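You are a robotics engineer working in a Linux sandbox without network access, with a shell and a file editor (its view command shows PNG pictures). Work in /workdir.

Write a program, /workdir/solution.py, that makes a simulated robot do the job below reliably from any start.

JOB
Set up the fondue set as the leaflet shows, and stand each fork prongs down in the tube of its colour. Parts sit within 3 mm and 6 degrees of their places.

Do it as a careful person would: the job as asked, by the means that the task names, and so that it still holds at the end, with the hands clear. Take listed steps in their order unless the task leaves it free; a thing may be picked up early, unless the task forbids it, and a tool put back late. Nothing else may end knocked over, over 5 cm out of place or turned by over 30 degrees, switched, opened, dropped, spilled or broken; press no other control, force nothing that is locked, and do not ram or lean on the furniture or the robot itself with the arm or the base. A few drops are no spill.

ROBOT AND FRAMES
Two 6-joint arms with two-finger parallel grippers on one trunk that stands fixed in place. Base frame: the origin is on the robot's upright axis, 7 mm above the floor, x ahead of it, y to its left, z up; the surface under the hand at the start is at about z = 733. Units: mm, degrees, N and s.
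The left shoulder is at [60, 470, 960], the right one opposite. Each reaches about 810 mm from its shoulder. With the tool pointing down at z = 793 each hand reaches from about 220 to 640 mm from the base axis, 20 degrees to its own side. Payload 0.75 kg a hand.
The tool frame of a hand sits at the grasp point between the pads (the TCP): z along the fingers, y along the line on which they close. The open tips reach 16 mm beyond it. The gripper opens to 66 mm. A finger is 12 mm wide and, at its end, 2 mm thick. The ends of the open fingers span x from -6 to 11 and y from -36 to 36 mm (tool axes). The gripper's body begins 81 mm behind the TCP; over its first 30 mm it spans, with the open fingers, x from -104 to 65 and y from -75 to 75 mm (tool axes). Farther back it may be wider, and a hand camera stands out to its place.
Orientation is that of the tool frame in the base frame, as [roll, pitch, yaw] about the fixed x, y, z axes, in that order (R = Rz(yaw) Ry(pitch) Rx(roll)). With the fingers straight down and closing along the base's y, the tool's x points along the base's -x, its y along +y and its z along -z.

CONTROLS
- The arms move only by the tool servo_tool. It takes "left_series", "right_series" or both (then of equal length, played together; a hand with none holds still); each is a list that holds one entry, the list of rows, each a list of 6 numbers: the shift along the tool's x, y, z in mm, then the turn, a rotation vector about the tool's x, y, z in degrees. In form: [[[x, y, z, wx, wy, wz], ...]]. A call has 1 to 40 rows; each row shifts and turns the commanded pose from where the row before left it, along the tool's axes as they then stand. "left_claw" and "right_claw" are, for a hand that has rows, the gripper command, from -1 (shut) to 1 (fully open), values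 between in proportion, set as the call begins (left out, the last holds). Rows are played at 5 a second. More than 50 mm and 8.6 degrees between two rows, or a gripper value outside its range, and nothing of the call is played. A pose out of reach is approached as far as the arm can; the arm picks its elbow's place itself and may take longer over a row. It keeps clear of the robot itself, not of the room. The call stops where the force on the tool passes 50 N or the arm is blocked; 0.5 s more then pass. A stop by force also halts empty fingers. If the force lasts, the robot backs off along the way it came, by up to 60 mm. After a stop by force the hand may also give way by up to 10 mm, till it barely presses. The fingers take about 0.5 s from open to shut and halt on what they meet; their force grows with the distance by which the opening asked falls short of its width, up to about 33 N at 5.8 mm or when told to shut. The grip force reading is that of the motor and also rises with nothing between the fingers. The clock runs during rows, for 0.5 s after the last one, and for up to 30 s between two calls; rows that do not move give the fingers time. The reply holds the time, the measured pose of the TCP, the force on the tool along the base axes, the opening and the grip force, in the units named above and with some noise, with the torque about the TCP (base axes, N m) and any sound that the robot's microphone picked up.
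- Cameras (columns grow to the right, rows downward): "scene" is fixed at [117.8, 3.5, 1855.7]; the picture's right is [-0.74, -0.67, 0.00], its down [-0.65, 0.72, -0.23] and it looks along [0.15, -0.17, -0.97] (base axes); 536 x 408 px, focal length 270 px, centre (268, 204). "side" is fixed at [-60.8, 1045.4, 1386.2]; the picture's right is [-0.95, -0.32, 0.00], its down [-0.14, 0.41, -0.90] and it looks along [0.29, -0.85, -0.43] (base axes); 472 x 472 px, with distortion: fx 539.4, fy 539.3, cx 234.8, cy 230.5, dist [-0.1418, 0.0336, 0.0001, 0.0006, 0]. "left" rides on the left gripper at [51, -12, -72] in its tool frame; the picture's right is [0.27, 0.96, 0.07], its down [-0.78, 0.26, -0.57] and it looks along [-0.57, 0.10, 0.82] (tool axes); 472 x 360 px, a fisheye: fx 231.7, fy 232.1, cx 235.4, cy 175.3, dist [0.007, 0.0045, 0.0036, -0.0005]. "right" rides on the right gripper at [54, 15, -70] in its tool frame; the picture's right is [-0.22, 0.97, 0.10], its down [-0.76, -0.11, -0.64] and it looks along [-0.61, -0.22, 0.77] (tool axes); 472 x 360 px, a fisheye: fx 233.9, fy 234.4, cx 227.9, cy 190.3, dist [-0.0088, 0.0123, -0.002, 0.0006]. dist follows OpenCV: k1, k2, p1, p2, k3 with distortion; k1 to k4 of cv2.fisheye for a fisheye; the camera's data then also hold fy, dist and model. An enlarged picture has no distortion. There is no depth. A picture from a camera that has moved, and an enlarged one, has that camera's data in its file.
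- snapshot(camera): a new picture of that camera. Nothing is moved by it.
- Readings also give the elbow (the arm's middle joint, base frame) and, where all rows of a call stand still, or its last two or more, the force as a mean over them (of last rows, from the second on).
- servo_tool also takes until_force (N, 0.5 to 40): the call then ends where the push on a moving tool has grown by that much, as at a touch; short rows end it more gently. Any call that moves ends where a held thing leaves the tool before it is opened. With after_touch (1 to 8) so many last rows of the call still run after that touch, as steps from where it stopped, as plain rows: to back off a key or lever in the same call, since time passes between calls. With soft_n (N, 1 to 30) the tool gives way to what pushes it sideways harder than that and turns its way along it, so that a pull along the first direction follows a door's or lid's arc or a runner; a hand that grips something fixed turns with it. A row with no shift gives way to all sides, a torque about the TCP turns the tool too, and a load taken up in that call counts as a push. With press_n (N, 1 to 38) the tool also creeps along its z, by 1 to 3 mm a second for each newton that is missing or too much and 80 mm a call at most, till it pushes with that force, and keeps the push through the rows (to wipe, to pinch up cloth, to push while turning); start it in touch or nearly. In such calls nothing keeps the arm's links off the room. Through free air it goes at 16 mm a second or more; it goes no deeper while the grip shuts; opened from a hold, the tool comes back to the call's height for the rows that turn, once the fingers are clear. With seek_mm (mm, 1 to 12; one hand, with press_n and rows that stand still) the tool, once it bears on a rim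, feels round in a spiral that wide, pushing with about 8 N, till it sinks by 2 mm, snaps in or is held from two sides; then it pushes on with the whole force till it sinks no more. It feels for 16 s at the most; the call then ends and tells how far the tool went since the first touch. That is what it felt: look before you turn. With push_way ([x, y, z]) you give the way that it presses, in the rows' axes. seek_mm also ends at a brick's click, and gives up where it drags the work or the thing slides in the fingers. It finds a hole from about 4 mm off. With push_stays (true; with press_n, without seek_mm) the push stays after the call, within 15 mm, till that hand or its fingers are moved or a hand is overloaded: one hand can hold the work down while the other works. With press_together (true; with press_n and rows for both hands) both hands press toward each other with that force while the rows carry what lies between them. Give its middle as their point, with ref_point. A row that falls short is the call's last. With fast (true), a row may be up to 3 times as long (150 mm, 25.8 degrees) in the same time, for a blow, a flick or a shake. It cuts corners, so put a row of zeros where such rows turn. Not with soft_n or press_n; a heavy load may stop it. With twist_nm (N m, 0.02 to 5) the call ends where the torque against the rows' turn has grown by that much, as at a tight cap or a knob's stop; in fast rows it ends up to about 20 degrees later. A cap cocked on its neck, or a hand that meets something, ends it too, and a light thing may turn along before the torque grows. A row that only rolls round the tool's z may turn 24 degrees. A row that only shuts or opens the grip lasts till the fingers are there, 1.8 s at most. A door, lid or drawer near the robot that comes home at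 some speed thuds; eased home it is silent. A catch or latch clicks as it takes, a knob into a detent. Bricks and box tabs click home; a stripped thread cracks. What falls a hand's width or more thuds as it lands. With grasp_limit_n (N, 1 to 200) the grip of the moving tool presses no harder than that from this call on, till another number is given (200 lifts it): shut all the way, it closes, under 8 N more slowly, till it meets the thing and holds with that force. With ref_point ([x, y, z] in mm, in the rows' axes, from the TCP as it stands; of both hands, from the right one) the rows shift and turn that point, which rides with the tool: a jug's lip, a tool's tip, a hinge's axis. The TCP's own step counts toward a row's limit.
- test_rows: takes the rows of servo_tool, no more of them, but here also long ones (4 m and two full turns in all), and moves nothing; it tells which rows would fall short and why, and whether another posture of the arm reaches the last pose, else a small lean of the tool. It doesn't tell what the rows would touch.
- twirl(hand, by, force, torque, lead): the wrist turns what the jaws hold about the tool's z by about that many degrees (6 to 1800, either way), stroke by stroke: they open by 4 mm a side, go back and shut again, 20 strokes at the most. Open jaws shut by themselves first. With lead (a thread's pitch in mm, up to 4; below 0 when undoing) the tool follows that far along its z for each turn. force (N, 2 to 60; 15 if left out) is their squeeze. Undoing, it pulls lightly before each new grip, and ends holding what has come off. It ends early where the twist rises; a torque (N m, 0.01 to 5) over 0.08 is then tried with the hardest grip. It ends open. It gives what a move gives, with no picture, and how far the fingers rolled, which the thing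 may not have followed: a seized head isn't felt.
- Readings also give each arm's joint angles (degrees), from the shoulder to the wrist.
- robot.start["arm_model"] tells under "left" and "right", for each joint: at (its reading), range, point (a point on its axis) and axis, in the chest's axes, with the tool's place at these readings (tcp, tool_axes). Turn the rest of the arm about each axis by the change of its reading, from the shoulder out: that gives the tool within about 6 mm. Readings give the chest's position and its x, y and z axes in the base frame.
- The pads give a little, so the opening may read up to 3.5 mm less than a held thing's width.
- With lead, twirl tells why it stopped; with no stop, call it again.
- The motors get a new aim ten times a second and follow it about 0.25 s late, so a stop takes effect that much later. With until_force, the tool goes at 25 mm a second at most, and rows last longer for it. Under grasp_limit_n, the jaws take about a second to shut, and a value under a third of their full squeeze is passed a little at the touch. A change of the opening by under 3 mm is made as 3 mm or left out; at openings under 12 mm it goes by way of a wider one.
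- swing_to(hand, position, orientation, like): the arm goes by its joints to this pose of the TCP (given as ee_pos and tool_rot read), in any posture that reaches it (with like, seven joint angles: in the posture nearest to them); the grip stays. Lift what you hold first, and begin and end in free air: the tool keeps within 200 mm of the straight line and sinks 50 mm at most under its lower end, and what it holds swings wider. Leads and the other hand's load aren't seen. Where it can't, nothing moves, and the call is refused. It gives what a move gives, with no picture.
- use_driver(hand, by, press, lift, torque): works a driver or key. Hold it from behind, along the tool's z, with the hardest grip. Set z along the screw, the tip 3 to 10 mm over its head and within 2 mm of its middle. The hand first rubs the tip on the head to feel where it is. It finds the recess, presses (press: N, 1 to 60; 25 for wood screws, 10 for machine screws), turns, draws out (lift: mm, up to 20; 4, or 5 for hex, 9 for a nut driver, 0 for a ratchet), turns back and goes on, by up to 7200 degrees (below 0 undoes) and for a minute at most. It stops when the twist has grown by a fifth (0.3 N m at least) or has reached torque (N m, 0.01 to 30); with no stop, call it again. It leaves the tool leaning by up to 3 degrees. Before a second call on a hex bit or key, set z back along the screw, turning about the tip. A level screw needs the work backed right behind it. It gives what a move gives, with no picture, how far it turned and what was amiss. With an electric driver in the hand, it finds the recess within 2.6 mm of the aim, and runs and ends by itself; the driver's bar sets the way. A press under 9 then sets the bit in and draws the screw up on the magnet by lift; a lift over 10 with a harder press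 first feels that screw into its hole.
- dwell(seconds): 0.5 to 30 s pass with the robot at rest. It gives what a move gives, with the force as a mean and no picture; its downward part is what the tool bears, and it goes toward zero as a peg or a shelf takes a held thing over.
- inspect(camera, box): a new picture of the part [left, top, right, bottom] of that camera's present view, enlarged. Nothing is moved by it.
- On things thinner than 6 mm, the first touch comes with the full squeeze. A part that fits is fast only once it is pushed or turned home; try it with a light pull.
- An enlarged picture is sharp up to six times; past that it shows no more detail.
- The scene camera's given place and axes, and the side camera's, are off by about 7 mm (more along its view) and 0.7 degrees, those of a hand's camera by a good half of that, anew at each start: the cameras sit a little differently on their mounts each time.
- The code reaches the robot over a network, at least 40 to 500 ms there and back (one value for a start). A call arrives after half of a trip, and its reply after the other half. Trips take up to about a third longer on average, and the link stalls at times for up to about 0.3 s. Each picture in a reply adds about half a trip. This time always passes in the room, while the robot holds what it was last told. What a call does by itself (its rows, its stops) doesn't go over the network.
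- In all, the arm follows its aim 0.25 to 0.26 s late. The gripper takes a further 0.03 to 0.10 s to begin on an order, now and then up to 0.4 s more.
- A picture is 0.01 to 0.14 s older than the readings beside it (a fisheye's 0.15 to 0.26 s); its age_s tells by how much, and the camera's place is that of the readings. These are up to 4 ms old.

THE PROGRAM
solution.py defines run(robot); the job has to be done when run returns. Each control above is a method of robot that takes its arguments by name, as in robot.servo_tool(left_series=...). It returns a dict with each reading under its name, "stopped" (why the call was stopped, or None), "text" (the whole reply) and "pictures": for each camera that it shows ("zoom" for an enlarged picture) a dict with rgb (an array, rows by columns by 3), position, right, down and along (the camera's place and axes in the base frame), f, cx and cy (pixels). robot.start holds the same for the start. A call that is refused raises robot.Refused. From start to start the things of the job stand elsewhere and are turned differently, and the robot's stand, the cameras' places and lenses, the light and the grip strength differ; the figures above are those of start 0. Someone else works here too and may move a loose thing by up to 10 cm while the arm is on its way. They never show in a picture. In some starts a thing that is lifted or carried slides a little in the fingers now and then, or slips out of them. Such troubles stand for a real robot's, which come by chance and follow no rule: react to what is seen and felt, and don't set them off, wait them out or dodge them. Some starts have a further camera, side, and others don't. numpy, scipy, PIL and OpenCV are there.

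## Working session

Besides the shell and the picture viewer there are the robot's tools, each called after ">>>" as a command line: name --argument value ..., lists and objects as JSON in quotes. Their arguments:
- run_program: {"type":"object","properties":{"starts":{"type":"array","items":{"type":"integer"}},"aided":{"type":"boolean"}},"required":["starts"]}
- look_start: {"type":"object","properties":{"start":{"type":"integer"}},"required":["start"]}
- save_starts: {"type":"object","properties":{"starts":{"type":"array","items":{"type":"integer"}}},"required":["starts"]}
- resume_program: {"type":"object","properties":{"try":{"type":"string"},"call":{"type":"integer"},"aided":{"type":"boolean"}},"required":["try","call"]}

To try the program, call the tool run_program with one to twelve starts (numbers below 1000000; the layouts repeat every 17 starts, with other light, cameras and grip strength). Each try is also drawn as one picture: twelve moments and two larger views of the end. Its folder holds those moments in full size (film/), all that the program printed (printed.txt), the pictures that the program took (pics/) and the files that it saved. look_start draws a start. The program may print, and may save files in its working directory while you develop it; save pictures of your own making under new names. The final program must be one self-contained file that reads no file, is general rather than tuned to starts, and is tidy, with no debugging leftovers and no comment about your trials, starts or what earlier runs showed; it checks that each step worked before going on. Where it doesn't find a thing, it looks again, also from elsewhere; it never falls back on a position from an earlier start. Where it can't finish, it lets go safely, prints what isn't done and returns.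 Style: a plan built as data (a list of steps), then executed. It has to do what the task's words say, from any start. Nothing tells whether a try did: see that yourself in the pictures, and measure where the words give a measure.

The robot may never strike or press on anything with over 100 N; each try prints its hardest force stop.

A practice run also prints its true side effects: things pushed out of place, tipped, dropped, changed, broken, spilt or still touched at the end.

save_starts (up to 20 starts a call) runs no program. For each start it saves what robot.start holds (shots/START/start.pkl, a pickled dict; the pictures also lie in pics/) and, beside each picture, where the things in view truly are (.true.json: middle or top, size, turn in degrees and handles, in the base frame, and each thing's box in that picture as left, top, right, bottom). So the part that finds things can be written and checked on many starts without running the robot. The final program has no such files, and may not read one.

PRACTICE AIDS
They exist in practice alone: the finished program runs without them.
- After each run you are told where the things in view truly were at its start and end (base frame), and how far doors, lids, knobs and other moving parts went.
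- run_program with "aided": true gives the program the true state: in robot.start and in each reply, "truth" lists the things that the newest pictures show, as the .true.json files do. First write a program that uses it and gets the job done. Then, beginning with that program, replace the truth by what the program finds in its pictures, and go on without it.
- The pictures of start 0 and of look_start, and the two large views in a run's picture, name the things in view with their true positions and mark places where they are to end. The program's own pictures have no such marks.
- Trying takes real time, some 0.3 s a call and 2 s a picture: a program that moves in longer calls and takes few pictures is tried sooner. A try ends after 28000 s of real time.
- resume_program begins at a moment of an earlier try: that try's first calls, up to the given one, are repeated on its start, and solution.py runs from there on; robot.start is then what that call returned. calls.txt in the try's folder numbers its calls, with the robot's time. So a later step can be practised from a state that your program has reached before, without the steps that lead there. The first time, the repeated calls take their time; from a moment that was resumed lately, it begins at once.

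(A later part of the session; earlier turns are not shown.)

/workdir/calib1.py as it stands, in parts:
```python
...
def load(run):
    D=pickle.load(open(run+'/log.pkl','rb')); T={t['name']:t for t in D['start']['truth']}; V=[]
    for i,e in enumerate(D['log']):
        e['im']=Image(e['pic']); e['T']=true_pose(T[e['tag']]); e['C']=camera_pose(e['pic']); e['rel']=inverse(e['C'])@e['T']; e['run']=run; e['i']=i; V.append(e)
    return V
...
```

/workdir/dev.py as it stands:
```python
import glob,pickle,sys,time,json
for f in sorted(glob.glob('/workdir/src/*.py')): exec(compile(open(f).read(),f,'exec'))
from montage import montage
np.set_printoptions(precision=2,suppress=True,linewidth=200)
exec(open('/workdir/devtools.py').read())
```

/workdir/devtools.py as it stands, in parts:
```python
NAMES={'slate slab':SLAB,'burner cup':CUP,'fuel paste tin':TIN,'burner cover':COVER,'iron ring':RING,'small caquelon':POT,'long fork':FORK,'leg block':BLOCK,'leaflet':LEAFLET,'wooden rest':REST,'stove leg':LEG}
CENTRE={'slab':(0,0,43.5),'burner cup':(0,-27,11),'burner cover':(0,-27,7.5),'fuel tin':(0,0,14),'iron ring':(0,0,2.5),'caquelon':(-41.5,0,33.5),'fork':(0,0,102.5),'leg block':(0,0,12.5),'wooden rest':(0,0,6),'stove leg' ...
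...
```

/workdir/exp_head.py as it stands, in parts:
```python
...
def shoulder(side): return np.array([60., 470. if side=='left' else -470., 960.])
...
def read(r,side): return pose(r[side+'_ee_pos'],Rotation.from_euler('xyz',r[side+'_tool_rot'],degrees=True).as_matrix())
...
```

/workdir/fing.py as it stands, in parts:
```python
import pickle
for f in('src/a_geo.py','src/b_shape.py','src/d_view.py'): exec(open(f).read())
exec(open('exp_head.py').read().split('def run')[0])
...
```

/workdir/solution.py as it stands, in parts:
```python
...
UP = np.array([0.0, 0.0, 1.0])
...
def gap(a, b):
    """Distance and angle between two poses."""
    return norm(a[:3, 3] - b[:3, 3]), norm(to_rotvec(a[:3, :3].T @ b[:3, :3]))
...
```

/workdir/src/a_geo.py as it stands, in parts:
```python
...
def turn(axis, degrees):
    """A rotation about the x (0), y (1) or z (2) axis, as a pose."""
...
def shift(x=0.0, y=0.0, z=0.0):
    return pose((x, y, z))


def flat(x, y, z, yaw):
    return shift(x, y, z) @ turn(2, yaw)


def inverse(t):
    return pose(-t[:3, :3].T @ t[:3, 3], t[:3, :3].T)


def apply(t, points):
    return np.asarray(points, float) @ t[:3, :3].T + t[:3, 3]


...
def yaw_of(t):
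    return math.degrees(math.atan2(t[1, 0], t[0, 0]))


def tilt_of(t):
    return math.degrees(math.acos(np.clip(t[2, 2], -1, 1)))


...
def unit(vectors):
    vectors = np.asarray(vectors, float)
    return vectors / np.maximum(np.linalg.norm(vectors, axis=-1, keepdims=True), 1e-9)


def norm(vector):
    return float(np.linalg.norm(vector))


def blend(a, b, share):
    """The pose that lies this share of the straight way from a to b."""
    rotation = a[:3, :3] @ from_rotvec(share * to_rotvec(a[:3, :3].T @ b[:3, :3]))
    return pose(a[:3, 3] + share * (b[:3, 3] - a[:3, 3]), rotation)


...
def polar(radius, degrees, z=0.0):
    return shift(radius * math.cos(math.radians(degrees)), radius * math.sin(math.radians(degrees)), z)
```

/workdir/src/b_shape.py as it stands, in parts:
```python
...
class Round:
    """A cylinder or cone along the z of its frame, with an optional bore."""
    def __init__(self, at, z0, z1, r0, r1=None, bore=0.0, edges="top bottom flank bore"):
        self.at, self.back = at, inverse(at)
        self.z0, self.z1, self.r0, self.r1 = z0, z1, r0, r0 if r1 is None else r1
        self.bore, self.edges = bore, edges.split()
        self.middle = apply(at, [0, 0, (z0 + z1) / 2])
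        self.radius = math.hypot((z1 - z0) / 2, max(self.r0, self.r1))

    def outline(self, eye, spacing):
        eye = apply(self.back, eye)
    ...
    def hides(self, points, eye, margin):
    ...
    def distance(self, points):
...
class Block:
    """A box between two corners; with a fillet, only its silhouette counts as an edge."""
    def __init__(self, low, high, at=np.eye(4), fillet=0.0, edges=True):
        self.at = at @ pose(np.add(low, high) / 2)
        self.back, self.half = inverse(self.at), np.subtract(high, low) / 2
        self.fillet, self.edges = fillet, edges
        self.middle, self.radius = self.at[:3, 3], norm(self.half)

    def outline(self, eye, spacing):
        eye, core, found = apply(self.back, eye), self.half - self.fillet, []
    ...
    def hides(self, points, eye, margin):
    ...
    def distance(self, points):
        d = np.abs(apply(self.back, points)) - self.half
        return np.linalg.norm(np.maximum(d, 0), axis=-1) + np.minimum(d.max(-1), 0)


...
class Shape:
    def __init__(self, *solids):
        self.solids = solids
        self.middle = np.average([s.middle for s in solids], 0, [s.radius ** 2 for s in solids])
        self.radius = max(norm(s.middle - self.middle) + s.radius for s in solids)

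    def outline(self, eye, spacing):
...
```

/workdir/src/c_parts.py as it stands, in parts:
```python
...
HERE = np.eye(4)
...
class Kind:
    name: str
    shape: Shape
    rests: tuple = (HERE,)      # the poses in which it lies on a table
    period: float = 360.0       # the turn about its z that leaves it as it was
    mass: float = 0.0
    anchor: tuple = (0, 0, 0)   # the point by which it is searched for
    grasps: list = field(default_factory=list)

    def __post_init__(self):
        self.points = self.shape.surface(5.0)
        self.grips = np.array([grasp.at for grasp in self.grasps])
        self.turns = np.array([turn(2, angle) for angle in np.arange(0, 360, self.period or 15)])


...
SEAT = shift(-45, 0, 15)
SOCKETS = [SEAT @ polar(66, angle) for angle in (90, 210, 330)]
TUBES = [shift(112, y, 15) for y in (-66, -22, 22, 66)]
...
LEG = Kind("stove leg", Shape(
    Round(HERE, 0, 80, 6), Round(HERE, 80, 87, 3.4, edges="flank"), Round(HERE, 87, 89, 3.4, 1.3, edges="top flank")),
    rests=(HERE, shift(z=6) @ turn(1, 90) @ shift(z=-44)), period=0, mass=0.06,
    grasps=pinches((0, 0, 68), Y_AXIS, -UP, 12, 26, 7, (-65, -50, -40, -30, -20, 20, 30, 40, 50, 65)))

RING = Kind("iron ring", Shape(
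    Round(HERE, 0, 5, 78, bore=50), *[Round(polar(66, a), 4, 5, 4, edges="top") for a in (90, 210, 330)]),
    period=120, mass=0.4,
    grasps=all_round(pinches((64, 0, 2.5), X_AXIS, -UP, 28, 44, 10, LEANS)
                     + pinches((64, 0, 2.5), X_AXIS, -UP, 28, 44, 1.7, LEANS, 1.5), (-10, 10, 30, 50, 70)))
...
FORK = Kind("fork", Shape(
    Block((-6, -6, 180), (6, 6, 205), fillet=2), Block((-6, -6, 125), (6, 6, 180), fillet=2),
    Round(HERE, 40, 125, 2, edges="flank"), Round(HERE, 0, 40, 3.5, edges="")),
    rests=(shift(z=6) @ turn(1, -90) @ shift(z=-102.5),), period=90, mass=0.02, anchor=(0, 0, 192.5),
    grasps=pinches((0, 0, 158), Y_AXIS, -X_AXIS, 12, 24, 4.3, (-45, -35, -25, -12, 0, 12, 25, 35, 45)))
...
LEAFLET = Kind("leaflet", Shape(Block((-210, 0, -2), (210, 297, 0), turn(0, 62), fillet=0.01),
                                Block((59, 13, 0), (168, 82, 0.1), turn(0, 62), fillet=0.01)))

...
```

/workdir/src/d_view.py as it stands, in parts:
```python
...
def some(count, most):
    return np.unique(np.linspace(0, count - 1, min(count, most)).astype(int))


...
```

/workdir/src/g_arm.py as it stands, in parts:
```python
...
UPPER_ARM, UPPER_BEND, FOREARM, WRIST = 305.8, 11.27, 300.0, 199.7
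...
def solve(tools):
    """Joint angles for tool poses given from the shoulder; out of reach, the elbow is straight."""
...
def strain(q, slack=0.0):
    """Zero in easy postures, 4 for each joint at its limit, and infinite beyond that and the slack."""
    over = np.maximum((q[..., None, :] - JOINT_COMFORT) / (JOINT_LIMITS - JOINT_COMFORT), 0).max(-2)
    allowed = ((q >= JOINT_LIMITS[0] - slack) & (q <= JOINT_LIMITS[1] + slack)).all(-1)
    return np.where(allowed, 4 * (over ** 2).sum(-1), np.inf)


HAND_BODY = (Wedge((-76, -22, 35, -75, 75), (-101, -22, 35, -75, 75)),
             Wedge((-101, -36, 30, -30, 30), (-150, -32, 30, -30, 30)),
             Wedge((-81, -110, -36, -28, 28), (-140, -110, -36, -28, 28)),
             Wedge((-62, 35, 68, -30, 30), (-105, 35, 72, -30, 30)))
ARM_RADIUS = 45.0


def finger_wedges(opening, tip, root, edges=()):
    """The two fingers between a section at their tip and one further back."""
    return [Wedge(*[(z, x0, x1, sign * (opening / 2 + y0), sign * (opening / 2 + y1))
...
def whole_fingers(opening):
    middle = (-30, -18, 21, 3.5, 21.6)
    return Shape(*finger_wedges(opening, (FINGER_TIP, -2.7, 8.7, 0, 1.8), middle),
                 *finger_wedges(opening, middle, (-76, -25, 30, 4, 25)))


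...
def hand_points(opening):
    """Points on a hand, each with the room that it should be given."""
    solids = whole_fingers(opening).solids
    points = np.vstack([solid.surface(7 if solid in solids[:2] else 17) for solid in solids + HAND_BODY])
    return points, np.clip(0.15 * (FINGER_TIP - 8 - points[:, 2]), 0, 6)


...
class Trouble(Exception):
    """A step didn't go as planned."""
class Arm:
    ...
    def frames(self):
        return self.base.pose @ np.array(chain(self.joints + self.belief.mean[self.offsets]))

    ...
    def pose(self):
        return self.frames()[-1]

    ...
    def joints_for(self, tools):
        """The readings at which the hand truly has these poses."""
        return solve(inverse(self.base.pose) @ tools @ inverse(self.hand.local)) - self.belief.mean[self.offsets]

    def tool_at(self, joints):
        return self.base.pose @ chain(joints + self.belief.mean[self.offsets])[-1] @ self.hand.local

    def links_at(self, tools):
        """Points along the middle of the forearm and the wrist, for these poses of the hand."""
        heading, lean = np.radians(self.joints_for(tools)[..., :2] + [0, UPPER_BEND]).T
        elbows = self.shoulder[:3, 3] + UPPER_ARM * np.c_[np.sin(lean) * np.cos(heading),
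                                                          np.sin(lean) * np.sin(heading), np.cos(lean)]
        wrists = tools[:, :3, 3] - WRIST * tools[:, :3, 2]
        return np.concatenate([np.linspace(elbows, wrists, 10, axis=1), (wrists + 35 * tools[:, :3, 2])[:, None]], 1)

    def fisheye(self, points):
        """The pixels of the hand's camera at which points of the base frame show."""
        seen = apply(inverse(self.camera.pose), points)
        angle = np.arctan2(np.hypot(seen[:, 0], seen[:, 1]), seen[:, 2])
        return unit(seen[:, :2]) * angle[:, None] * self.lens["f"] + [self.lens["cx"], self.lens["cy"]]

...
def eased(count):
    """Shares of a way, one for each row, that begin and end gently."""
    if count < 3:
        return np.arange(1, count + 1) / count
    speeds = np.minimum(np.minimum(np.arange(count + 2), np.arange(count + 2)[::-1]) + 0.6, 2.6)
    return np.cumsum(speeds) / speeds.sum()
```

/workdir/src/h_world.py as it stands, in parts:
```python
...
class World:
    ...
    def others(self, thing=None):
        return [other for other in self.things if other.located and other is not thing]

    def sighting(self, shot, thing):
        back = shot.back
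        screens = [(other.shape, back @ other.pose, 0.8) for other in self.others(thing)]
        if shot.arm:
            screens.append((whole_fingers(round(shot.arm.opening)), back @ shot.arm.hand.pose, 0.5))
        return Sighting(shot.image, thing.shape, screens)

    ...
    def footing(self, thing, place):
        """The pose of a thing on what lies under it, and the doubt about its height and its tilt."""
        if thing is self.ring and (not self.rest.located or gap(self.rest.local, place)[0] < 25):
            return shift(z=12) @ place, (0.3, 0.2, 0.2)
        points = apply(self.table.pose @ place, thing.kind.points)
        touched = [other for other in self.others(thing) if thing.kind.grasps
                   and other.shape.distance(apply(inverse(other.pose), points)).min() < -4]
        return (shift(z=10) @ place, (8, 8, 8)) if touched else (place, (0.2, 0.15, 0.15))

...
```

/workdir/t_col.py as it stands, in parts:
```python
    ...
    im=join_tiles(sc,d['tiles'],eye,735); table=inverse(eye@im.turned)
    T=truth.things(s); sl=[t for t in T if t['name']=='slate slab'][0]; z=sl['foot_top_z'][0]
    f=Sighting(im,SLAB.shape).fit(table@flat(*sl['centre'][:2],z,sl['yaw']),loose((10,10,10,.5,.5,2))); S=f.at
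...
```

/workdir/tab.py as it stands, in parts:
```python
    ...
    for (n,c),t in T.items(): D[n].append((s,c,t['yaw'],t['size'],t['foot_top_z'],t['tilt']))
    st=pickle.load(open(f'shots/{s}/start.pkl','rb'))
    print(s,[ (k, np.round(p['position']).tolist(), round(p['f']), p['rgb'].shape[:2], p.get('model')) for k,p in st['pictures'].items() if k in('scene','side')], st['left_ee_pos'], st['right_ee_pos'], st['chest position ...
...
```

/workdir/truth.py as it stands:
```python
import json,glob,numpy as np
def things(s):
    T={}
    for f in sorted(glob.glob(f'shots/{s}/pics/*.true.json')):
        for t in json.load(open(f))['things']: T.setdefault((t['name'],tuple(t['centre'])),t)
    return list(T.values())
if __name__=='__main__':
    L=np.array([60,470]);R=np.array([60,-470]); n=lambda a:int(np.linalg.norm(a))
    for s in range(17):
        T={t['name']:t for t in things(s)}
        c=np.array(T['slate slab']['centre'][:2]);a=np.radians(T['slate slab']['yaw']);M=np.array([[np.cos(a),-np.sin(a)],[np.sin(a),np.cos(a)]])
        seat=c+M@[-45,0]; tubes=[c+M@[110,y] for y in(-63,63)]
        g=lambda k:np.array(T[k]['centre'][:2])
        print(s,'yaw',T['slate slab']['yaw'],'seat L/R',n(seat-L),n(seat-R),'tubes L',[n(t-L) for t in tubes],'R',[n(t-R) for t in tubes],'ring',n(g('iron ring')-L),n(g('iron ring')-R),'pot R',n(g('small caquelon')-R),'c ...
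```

View /workdir/v/m.png

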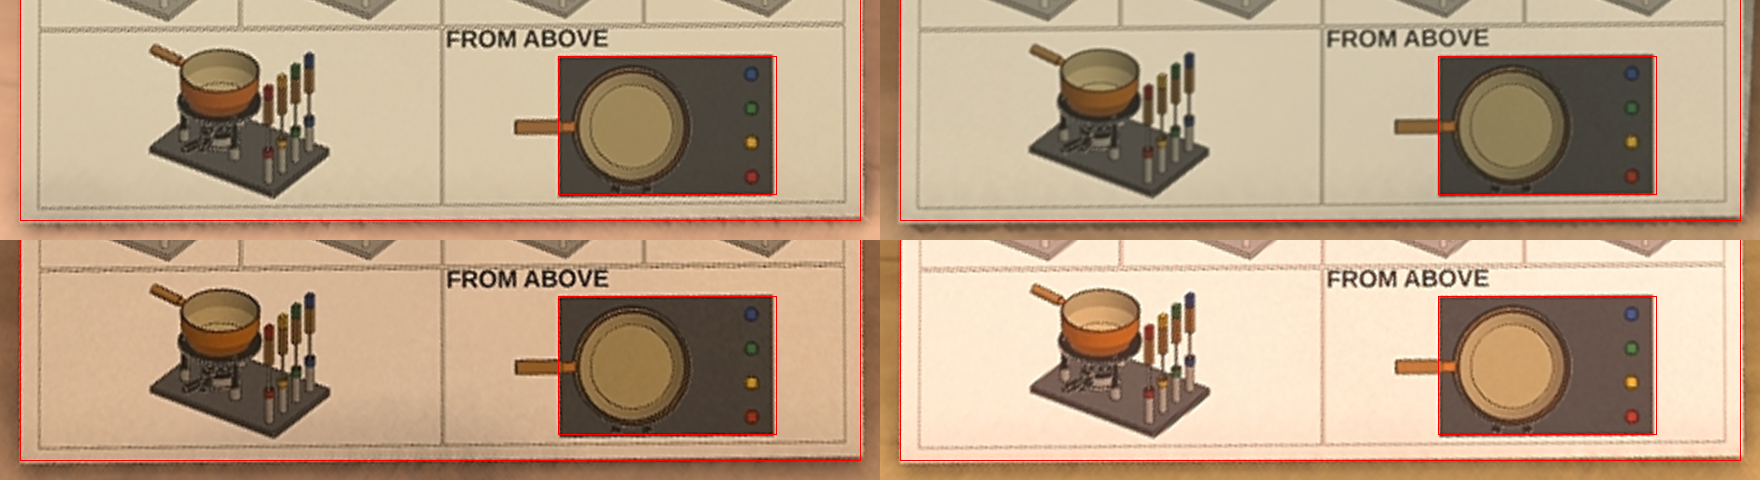

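```bash
cd /workdir && python3 - <<'EOF'
p='src/b_shape.py'; s=open(p).read()
s=s.replace('''        self.radius = math.hypot((z1 - z0) / 2, max(self.r0, self.r1))
''','''        self.radius = math.hypot((z1 - z0) / 2, max(self.r0, self.r1))
        self.corners = apply(at, [[x, y, z] for z, r in ((z0, r0), (z1, self.r1)) for x in (-r, r) for y in (-r, r)])
''')
s=s.replace('''        self.middle, self.radius = self.at[:3, 3], norm(self.half)
''','''        self.middle, self.radius = self.at[:3, 3], norm(self.half)
        self.corners = apply(at, list(itertools.product(*zip(low, high))))
''')
s=s.replace('''        self.radius = max(norm(s.middle - self.middle) + s.radius for s in solids)
''','''        self.corners = np.vstack([s.corners for s in solids])
        self.radius = max(norm(s.middle - self.middle) + s.radius for s in solids)
''')
open(p,'w').write(s)
p='src/c_parts.py'; s=open(p).read()
s=s.replace("(168, 82, 0.1)","(166, 82, 0.1)")
s=s.replace('''    mass: float = 0.0
''','''    mass: float = 0.0
    level: bool = True          # whether it is carried without being tipped
''')
s=s.replace("period=0, mass=0.06,\n","period=0, mass=0.06, level=False,\n").replace("period=90, mass=0.02,","period=90, mass=0.02, level=False,")
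open(p,'w').write(s)
p='src/h_world.py'; s=open(p).read()
s=s.replace('''        if thing is self.ring and (not''','''        if thing is self.leaflet:
            return place, (3, 2, 2)
        if thing is self.ring and (not''')
s=s.replace('''        if shot.arm:
            screens.append((whole_fingers(round(shot.arm.opening)), back @ shot.arm.hand.pose, 0.5))
''','''        for arm in self.arms:
            if arm is shot.arm:
                screens.append((whole_fingers(round(arm.opening)), back @ arm.hand.pose, 0.5))
            elif not arm.parked:
                screens += [(shape, back @ place, 2.0) for shape, place in arm.body()]
''')
open(p,'w').write(s)
p='src/g_arm.py'; s=open(p).read()
s=s.replace('''ARM_RADIUS = 45.0
''','''ARM_RADIUS = 45.0
HAND = Shape(*HAND_BODY, Round(HERE, -WRIST - 30, -150, ARM_RADIUS))
LINK = Shape(Round(HERE, -FOREARM - 40, 0, ARM_RADIUS))
MOUNT = Shape(Block((-300, -640, 770), (184, 640, 836)), *[Round(shift(60, y), 836, 1000, 80) for y in (-470, 470)])
''')
s=s.replace('''    def fisheye(self, points):''','''    def body(self):
        """The fingers, the hand and the forearm, as shapes with their poses."""
        return [(whole_fingers(round(self.opening)), self.hand.pose), (HAND, self.hand.pose), (LINK, self.frames()[3])]

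    def fisheye(self, points):''')
open(p,'w').write(s)
EOF
cat > src/i_plan.py <<'EOF'


# ---------------------------------------------------------------------------
# Planning: grasps, places to set a thing down, routes and viewpoints
# ---------------------------------------------------------------------------

AMPLE = 45.0        # more room than this doesn't count
HOVER = 45.0        # how high over a grasp the hand comes and goes


def room(obstacles, points, radii=0.0):
    """For each row of points, the least room between them and the obstacles (shapes with their poses)."""
    spots, radii = points.reshape(-1, 3), np.broadcast_to(radii, points.shape[:-1]).ravel()
    least, columns = np.full(len(spots), AMPLE), np.ascontiguousarray(spots.T)
    for shape, place in obstacles:
        corners, near = apply(place, shape.corners), np.ones(len(spots), bool)
        for values, low, high in zip(columns, corners.min(0) - AMPLE, corners.max(0) + AMPLE):
            near &= (values + radii > low) & (values - radii < high)
        if near.any():
            least[near] = np.minimum(least[near], shape.distance(apply(inverse(place), spots[near])) - radii[near])
    return least.reshape(points.shape[:-1]).min(-1)


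def carried(poses, points):
    """The points as they lie for each of the poses."""
    return points @ poses[:, :3, :3].transpose(0, 2, 1) + poses[:, None, :3, 3]


@dataclass
class Move:
    """One pick and place. The thing is gripped as if it were turned by spin, which leaves it as it was."""
    cost: float
    arm: Arm
    grasp: Grasp
    spin: np.ndarray
    target: np.ndarray      # where the thing so turned comes to rest
    final: bool


class Planner:
    def __init__(self, world):
        self.world = world
        self.ground = None

    def mark_ground(self):
        """Notes the outline round the things as they first lie: within it there is surely table."""
        points = np.vstack([apply(inverse(self.world.table.pose) @ thing.pose, thing.kind.points)
                            for thing in self.world.others() if thing is not self.world.leaflet])
        self.ground = cv2.convexHull(points[:, :2].astype(np.float32))

    def obstacles(self, arm, apart=None):
        found = [(thing.shape, thing.pose) for thing in self.world.others(apart)]
        return found + [part for other in self.world.arms if other is not arm for part in other.body()]

    def clearance(self, arm, tools, opening, apart=None, load=None):
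        """The room that the arm, with a load at its pose in the hand, has to things and to the table."""
        points, radii = hand_points(round(opening))
        if load:
            points = np.vstack([points, apply(load.local, load.kind.points)])
            radii = np.pad(radii, (0, len(load.kind.points)))
        points, obstacles = carried(tools, points), self.obstacles(arm, apart)
        around = np.minimum(room(obstacles + [(MOUNT, HERE)], points, radii),
                            room(obstacles, arm.links_at(tools), ARM_RADIUS))
        return around, (points[..., 2] - radii).min(1) - self.world.table.pose[2, 3]

    @staticmethod
    def reach(arm, kind, places, rise, grasps=slice(None)):
        """The tool's poses and their strain, by place, spin and grasp."""
        tools = places[:, None, None] @ kind.turns[None, :, None] @ kind.grips[grasps]
        return tools, np.maximum(strain(arm.joints_for(tools)), strain(arm.joints_for(shift(z=rise) @ tools), 2))

    def grasp_costs(self, arm, thing, place, rise, wanted):
        """For each wanted grasp of a thing at a place: the least cost, and the spin that gives it."""
        kind = thing.kind
        tools, costs = (values[0] for values in self.reach(arm, kind, place[None], rise))
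        costs[:, ~wanted] = np.inf
        costs[costs > np.sort(costs, 0)[min(7, len(costs) - 1)]] = np.inf
        openings = np.array([grasp.opening for grasp in kind.grasps])
        for opening in np.unique(openings):
            chosen = np.isfinite(costs) & (openings == opening)
            if chosen.any():
                around, over = self.clearance(arm, tools[chosen], opening, thing)
                around = np.minimum(around, self.clearance(arm, shift(z=rise) @ tools[chosen], opening, thing)[0] - 5)
                points, radii = hand_points(round(opening))
                own = room([(kind.shape, place)], carried(tools[chosen], points), radii)
                free = (around > 0.2) & (over > 0.2) & (own > 1)
                costs[chosen] += np.where(free, 2.5 * (1 - np.minimum(around / 14, 1)) ** 2, np.inf)
        return costs.min(0), kind.turns[costs.argmin(0)]

    def move_for(self, thing, target, rise, shunned=()):
        """The best way to bring a thing to its target, or else to a place from which that can be done."""
        kind, picks, puts, moves = thing.kind, {}, {}, []
        own = np.array([grasp.cost + 1.5 * sum(grasp is other for other in shunned) for grasp in kind.grasps])
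        for arm in self.world.arms:
            costs, spins = self.grasp_costs(arm, thing, thing.pose, HOVER, np.isfinite(own))
            picks[arm] = (costs + own, spins)
            puts[arm] = self.grasp_costs(arm, thing, target, rise, np.isfinite(own))
            moves.append(self.pair(arm, kind, picks[arm], puts[arm], target, True))
        best = min(moves, key=lambda move: move.cost)
        if best.cost > 6:
            ends = {arm: costs + own for arm, (costs, _) in puts.items()}
            for spot in self.spots(thing, picks, ends):
                first = [self.pair(arm, kind, picks[arm], self.grasp_costs(arm, thing, spot, HOVER, np.isfinite(costs)),
                                   spot, False) for arm, (costs, _) in picks.items()]
                move = min(first, key=lambda move: move.cost)
                move.cost += 4 + min((self.grasp_costs(arm, thing, spot, HOVER, np.isfinite(costs))[0] + costs).min()
                                     for arm, costs in ends.items())
                best = min(best, move, key=lambda move: move.cost)
        if np.isinf(best.cost):
            raise Trouble(f"there is no way to grip the {thing.name} and to put it in its place")
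        return best

    @staticmethod
    def pair(arm, kind, pick, put, target, final):
        k = np.argmin(pick[0] + put[0])
        return Move(pick[0][k] + put[0][k], arm, kind.grasps[k], pick[1][k], target @ put[1][k], final)

    def spots(self, thing, picks, ends, count=5):
        """Free places on the table that promise an easy first move and an easy second one."""
        kind, rest = thing.kind, thing.kind.rests[0]
        period, middle = kind.period if tilt_of(rest) < 45 else 360, apply(rest, kind.shape.middle)
        corners, inset = self.ground[:, 0], 0.6 * np.ptp(apply(rest, kind.points)[:, :2], axis=0).min() / 2 + 8
        places = np.array([self.world.table.pose @ flat(x, y, 0, yaw) @ shift(*-middle[:2]) @ rest
                           for x, y in itertools.product(*map(np.arange, corners.min(0), corners.max(0), (25, 25)))
                           if cv2.pointPolygonTest(self.ground, (float(x), float(y)), True) > inset
                           for yaw in np.arange(0, period or 1, 20)])
        outline = carried(places, kind.points[some(len(kind.points), 60)])
        space = room([(other.shape, other.pose) for other in self.world.others(thing)], outline)
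        sides = np.diff(corners, axis=0, append=corners[:1])
        inward = unit(sides[:, ::-1] * [-1, 1])
        inside = (outline[..., :2] @ inward.T - (corners * inward).sum(1)).min((1, 2))
        keep = (space > 12) & (inside > -0.5 * inset)
        places, bounds = places[keep], 2 * (1 - space[keep] / AMPLE) ** 2
        for legs in ({arm: costs for arm, (costs, _) in picks.items()}, ends):
            least = np.full(len(places), np.inf)
            for arm, costs in legs.items():
                grasps = np.argsort(costs)[:min(16, np.isfinite(costs).sum())]
                for first in range(0, len(places) if len(grasps) else 0, 200):
                    some_places = slice(first, first + 200)
                    tools, strains = self.reach(arm, kind, places[some_places], HOVER, grasps)
                    strains[(tools[..., 2, 2] > -0.3) | (np.abs(tools[..., 2, 1]) > 0.1)] = np.inf
                    least[some_places] = np.minimum(least[some_places], (strains + costs[grasps]).min((1, 2)))
            bounds += least
        chosen = []
        for k in np.argsort(bounds)[:np.isfinite(bounds).sum()]:
            if len(chosen) < count and all(sum(gap(places[k], other)) > 45 for other in chosen):
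                chosen.append(places[k])
        return chosen

    @staticmethod
    def ways(arm, goal, shares):
        """Rows of poses from the hand to the goal: turning about the upright for a level load, else by the joints."""
        start = arm.hand.pose
        if not (arm.held and arm.held.kind.level):
            return [np.array([arm.tool_at(q) for q in arm.joints + shares[:, None] * (arm.joints_for(goal) - arm.joints)])]
        ends = np.array([start[:3, 3], goal[:3, 3]]) - arm.shoulder[:3, 3]
        ends = np.c_[np.hypot(ends[:, 0], ends[:, 1]), np.degrees(np.arctan2(ends[:, 1], ends[:, 0])), ends[:, 2]]
        twist = yaw_of(goal @ inverse(start))
        return [np.array([pose((arm.shoulder @ polar(*(ends[0] + share * (ends[1] - ends[0]))))[:3, 3],
                               (turn(2, share * angle) @ blend(start, turn(2, -twist) @ goal, share))[:3, :3])
                          for share in shares]) for angle in (twist, twist - math.copysign(360, twist))]

    def route(self, arm, goal):
        """Joint readings, one for each row, that lead the hand and its load to the goal with room to spare."""
        steps = np.linspace(0, 1, 31)
        doubt = math.sqrt(np.trace(self.world.belief.doubt(arm.hand, self.world.slab)[:3, :3]))
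        tried = []
        for rise, draw in sorted(itertools.product((0, 25, 55, 95, 150, 220), (0, 60, 140)), key=sum):
            for tools in self.ways(arm, goal, steps ** 2 * (3 - 2 * steps)):
                outward = unit((tools[:, :3, 3] - arm.shoulder[:3, 3]) * [1, 1, 0])
                tools[:, :3, 3] += np.sin(np.pi * steps)[:, None] * (rise * UP - draw * outward)
                path = arm.joints_for(tools)
                if np.isinf(strain(path[1:], 6)).any() or np.abs(np.diff(path, axis=0)).max() > 30:
                    continue
                spare = np.minimum(*self.clearance(arm, tools, max(arm.opening, arm.claw), arm.held, arm.held))
                away = np.linalg.norm(tools[:, None, :3, 3] - tools[[0, -1], :3, 3], axis=2)
                need = np.minimum((spare[[0, -1]] - 1.5 + 0.25 * away).min(1), min(20 + 1.5 * doubt, AMPLE - 1))
                if (spare >= need).all():
                    return self.paced(arm, tools, path)
                tried.append(((spare - np.minimum(need, 6)).min(), len(tried), tools, path))
        if not tried or max(tried)[0] < 0:
            raise Trouble(f"the {arm.side} arm finds no free way")
        return self.paced(arm, *max(tried)[2:])

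    @staticmethod
    def paced(arm, tools, path):
        pace = 26 if arm.held else 36
        gaps = np.array([gap(a, b) for a, b in zip(tools, tools[1:])])
        efforts = np.max([gaps[:, 0], 5.5 * gaps[:, 1], 4.5 * np.abs(np.diff(path, axis=0)).max(1)], 0) / pace
        marks = np.r_[0, np.cumsum(efforts + 1e-6)]
        return np.transpose([np.interp(eased(int(marks[-1]) + 1) * marks[-1], marks, q) for q in path.T])

    def viewpoints(self, arm, points, distances, seen_from=(), apart=None, wish=lambda tools: 0):
        """Poses of the hand, the best first, from which its camera sees the points, unlike those it has had."""
        aim = shift(*points.mean(0))
        tools = np.array([aim @ turn(2, heading) @ turn(1, 180 - lean) @ turn(2, roll) @ shift(20, 0, -distance)
                          for lean in (10, 25, 40, 55, 68) for heading in range(0, 360, 20)
                          for roll in range(-120, 121, 40) for distance in distances])
        joints = arm.joints_for(tools)
        costs = strain(joints) + np.abs(joints - arm.joints).max(1) / 150 + wish(tools)
        costs += np.linalg.norm(tools[:, :3, 3] - aim[:3, 3], axis=1) / 150
        for other in seen_from:
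            costs += 4 * np.exp(-np.linalg.norm((joints - other) * [1, 1, 1, 1, 1.5, 0.6], axis=1) / 50)
        best = np.argsort(costs)[:min(150, np.isfinite(costs).sum())]
        if not len(best):
            return []
        doubt = math.sqrt(np.trace(self.world.belief.doubt(arm.hand, self.world.slab)[:3, :3]))
        spare = np.minimum(*self.clearance(arm, shift(z=-1.5 * doubt) @ tools[best], arm.claw))
        best, obstacles = best[spare > 30][:60], self.obstacles(arm, apart)
        for k in best:
            eye = (tools[k] @ arm.camera.local)[:3, 3]
            hidden = [shape.hides(apply(inverse(at), points), apply(inverse(at), eye)) for shape, at in obstacles]
            costs[k] += 8 * np.any(hidden, 0).mean()
        return tools[best[np.argsort(costs[best])]]
EOF
cat > t_plan.py <<'EOF'
exec(open('dev.py').read())
import truth
def world_of(s):
    st=pickle.load(open(f'shots/{s}/start.pkl','rb'))
    class R: start=st
    w=World(R); T=truth.things(s); z=[t for t in T if t['name']=='slate slab'][0]['foot_top_z'][0]; w.table.nominal=shift(z=z); w.belief.covariance*=1e-3
    free={k.name:[t for t in w.things if t.kind is k] for k in NAMES.values()}
    for t in T:
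        k=NAMES.get(t['name'])
        if not k or not free[k.name]: continue
        if k is FORK: P=flat(*t['centre'],t['yaw'])@turn(1,-90)
        elif k is LEAFLET: P=flat(*t['centre'],t['yaw'])
        else: P=flat(*t['centre'],t['yaw'])
        P=P@shift(*-np.array(CENTRE[k.name])); P[2,3]=z+(6 if k is FORK else 12 if k is RING else 5 if k is LEG else 0)
        free[k.name].pop().put(w.table,inverse(w.table.pose)@P,np.zeros((6,6)))
    for a in w.arms: a.joints=solve(inverse(a.shoulder)@flat(230,a.sign*680,1080,a.sign*50)@turn(1,180)); a.parked=True
    return w
if __name__=='__main__':
  for s in map(int,sys.argv[1:]):
    w=world_of(s); P=Planner(w); P.mark_ground(); S=w.slab.pose; print('start',s,[t.name for t in w.things if not t.located]); t0=time.time()
    R=w.arms[0].shoulder[:3,3]; far=lambda L:sorted(L,key=lambda a:-norm((S@a)[:3,3]-R))
    steps=[(w.cup,SEAT@turn(2,-15),20),(w.tin,SEAT@shift(z=2),35),(w.cover,SEAT@flat(0,0,22,15),22)]+[(l,so,38) for l,so in zip(w.legs,far(SOCKETS))]+[(w.ring,SEAT@shift(z=80),22),(w.pot,SEAT@shift(z=85),20)]+[(f,t,85) for f,t in zip(w.forks,far(TUBES))]
    for th,seat,rise in steps:
        out=[]
        for _ in range(3):
            try: m=P.move_for(th,S@seat,rise)
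            except Trouble as e: out.append('NONE'); break
            a=m.arm; q0=a.joints; t1=th.pose@m.spin@m.grasp.at; t2=m.target@m.grasp.at; k=[g is m.grasp for g in th.kind.grasps].index(True)
            try:
                a.opening=a.claw=m.grasp.opening; r=P.route(a,shift(z=HOVER)@t1); a.joints=a.joints_for(shift(z=max(HOVER,rise))@t1); a.held=th; a.opening=m.grasp.width; a.claw=0; th.put(a.hand,inverse(m.grasp.at),np.zeros((6,6)))
                r2=P.route(a,shift(z=rise)@t2); rows='%d+%d'%(len(r),len(r2))
            except Trouble as e: rows='NOROUTE'
            out.append('%s c%.1f g%d(%.1f) %s %s%s'%(a.side[0],m.cost,k,m.grasp.cost,rows,np.round(a.joints_for(t2)).astype(int).tolist(),'' if m.final else np.round(apply(m.target,th.shape.middle)[:2]).astype(int).tolist()))
            a.held=None; a.joints=q0; th.put(w.table,inverse(w.table.pose)@m.target,np.zeros((6,6)))
            if m.final: break
        print('  %-12s'%th.kind.name,' | '.join(out))
    print('  time',time.time()-t0)
EOF
python3 t_plan.py 7 0
```

```text
start 7 ['leaflet', 'wooden rest']
  burner cup   r c9.3 g64(1.6) 23+14 [34, 63, 44, -22, 50, 47]
  fuel tin     r c5.3 g1(0.6) 19+21 [31, 62, 44, -2, 44, 5]
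  burner cover r c5.4 g1(0.6) 29+16 [28, 39, 100, 43, 46, -114][423, -213] | r c0.6 g7(0.6) 27+17 [41, 53, 62, -28, 46, -121]
  stove leg    r c4.7 g18(1.6) 15+68 [31, 60, 49, -33, 26, -138]
  stove leg    r c2.3 g8(1.6) 15+68 [43, 57, 56, -49, 30, -115]
  stove leg    r c0.2 g4(0.2) 16+24 [30, 49, 59, -1, 52, 2]
  iron ring    l c8.9 g27(2.5) 26+15 [-48, 54, 72, -53, 40, 90][448, -63] | r c2.1 g55(2.1) 27+14 [33, 52, 53, 13, 48, -27]
  caquelon     r c3.8 g72(1.0) 20+40 [24, 49, 53, 40, 65, -78]
  fork         l c5.0 g6(0.4) 24+40 [-43, 55, 64, -27, 50, -108][448, 62] | r c0.4 g2(0.4) 29+43 [0, 50, 61, 71, 67, 76]
  fork         l c5.7 g2(0.4) 26+15 [-54, 53, 67, -5, 35, 9][448, -88] | r c1.0 g4(0.0) 27+26 [-1, 51, 79, 101, 78, 49]
  fork         l c5.4 g4(0.0) 25+31 [-48, 57, 57, 0, 67, -88][473, 87] | r c0.9 g2(0.4) 31+37 [3, 35, 91, 79, 60, 62]
  fork         l c4.6 g12(0.1) 21+40 [-48, 52, 66, -12, 55, 58][423, 87] | r c0.5 g2(0.4) 28+43 [5, 28, 102, 83, 58, 56]
  time 6.9590301513671875
start 0 []
  burner cup   r c2.4 g130(1.0) 24+33 [39, 36, 94, 0, 50, -66]
  fuel tin     r c2.6 g6(0.2) 16+17 [42, 51, 63, -11, 82, -30]
  burner cover r c0.8 g3(0.1) 31+24 [34, 42, 79, -10, 52, 55]
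  stove leg    r c0.6 g6(0.6) 10+39 [47, 49, 64, -32, 72, -76]
  stove leg    r c0.6 g6(0.6) 11+36 [55, 45, 72, -23, 84, -44]
  stove leg    r c0.3 g5(0.2) 12+15 [34, 41, 75, -9, 82, -23]
  iron ring    l c7.0 g166(1.5) 20+24 [-63, 49, 74, 0, 57, -23][250, -39] | r c1.5 g31(1.5) 27+20 [39, 46, 60, 0, 74, -101]
  caquelon     r c0.0 g103(0.0) 16+44 [33, 42, 58, 0, 80, -57]
  fork         l c2.7 g15(0.4) 18+31 [-52, 57, 48, 60, 23, -67]
  fork         l c1.2 g16(0.8) 20+32 [-53, 48, 59, 44, 27, -54]
  fork         NONE
  fork         l c3.3 g5(0.1) 24+32 [-59, 50, 95, 150, 71, 17]
  time 6.964534044265747
```

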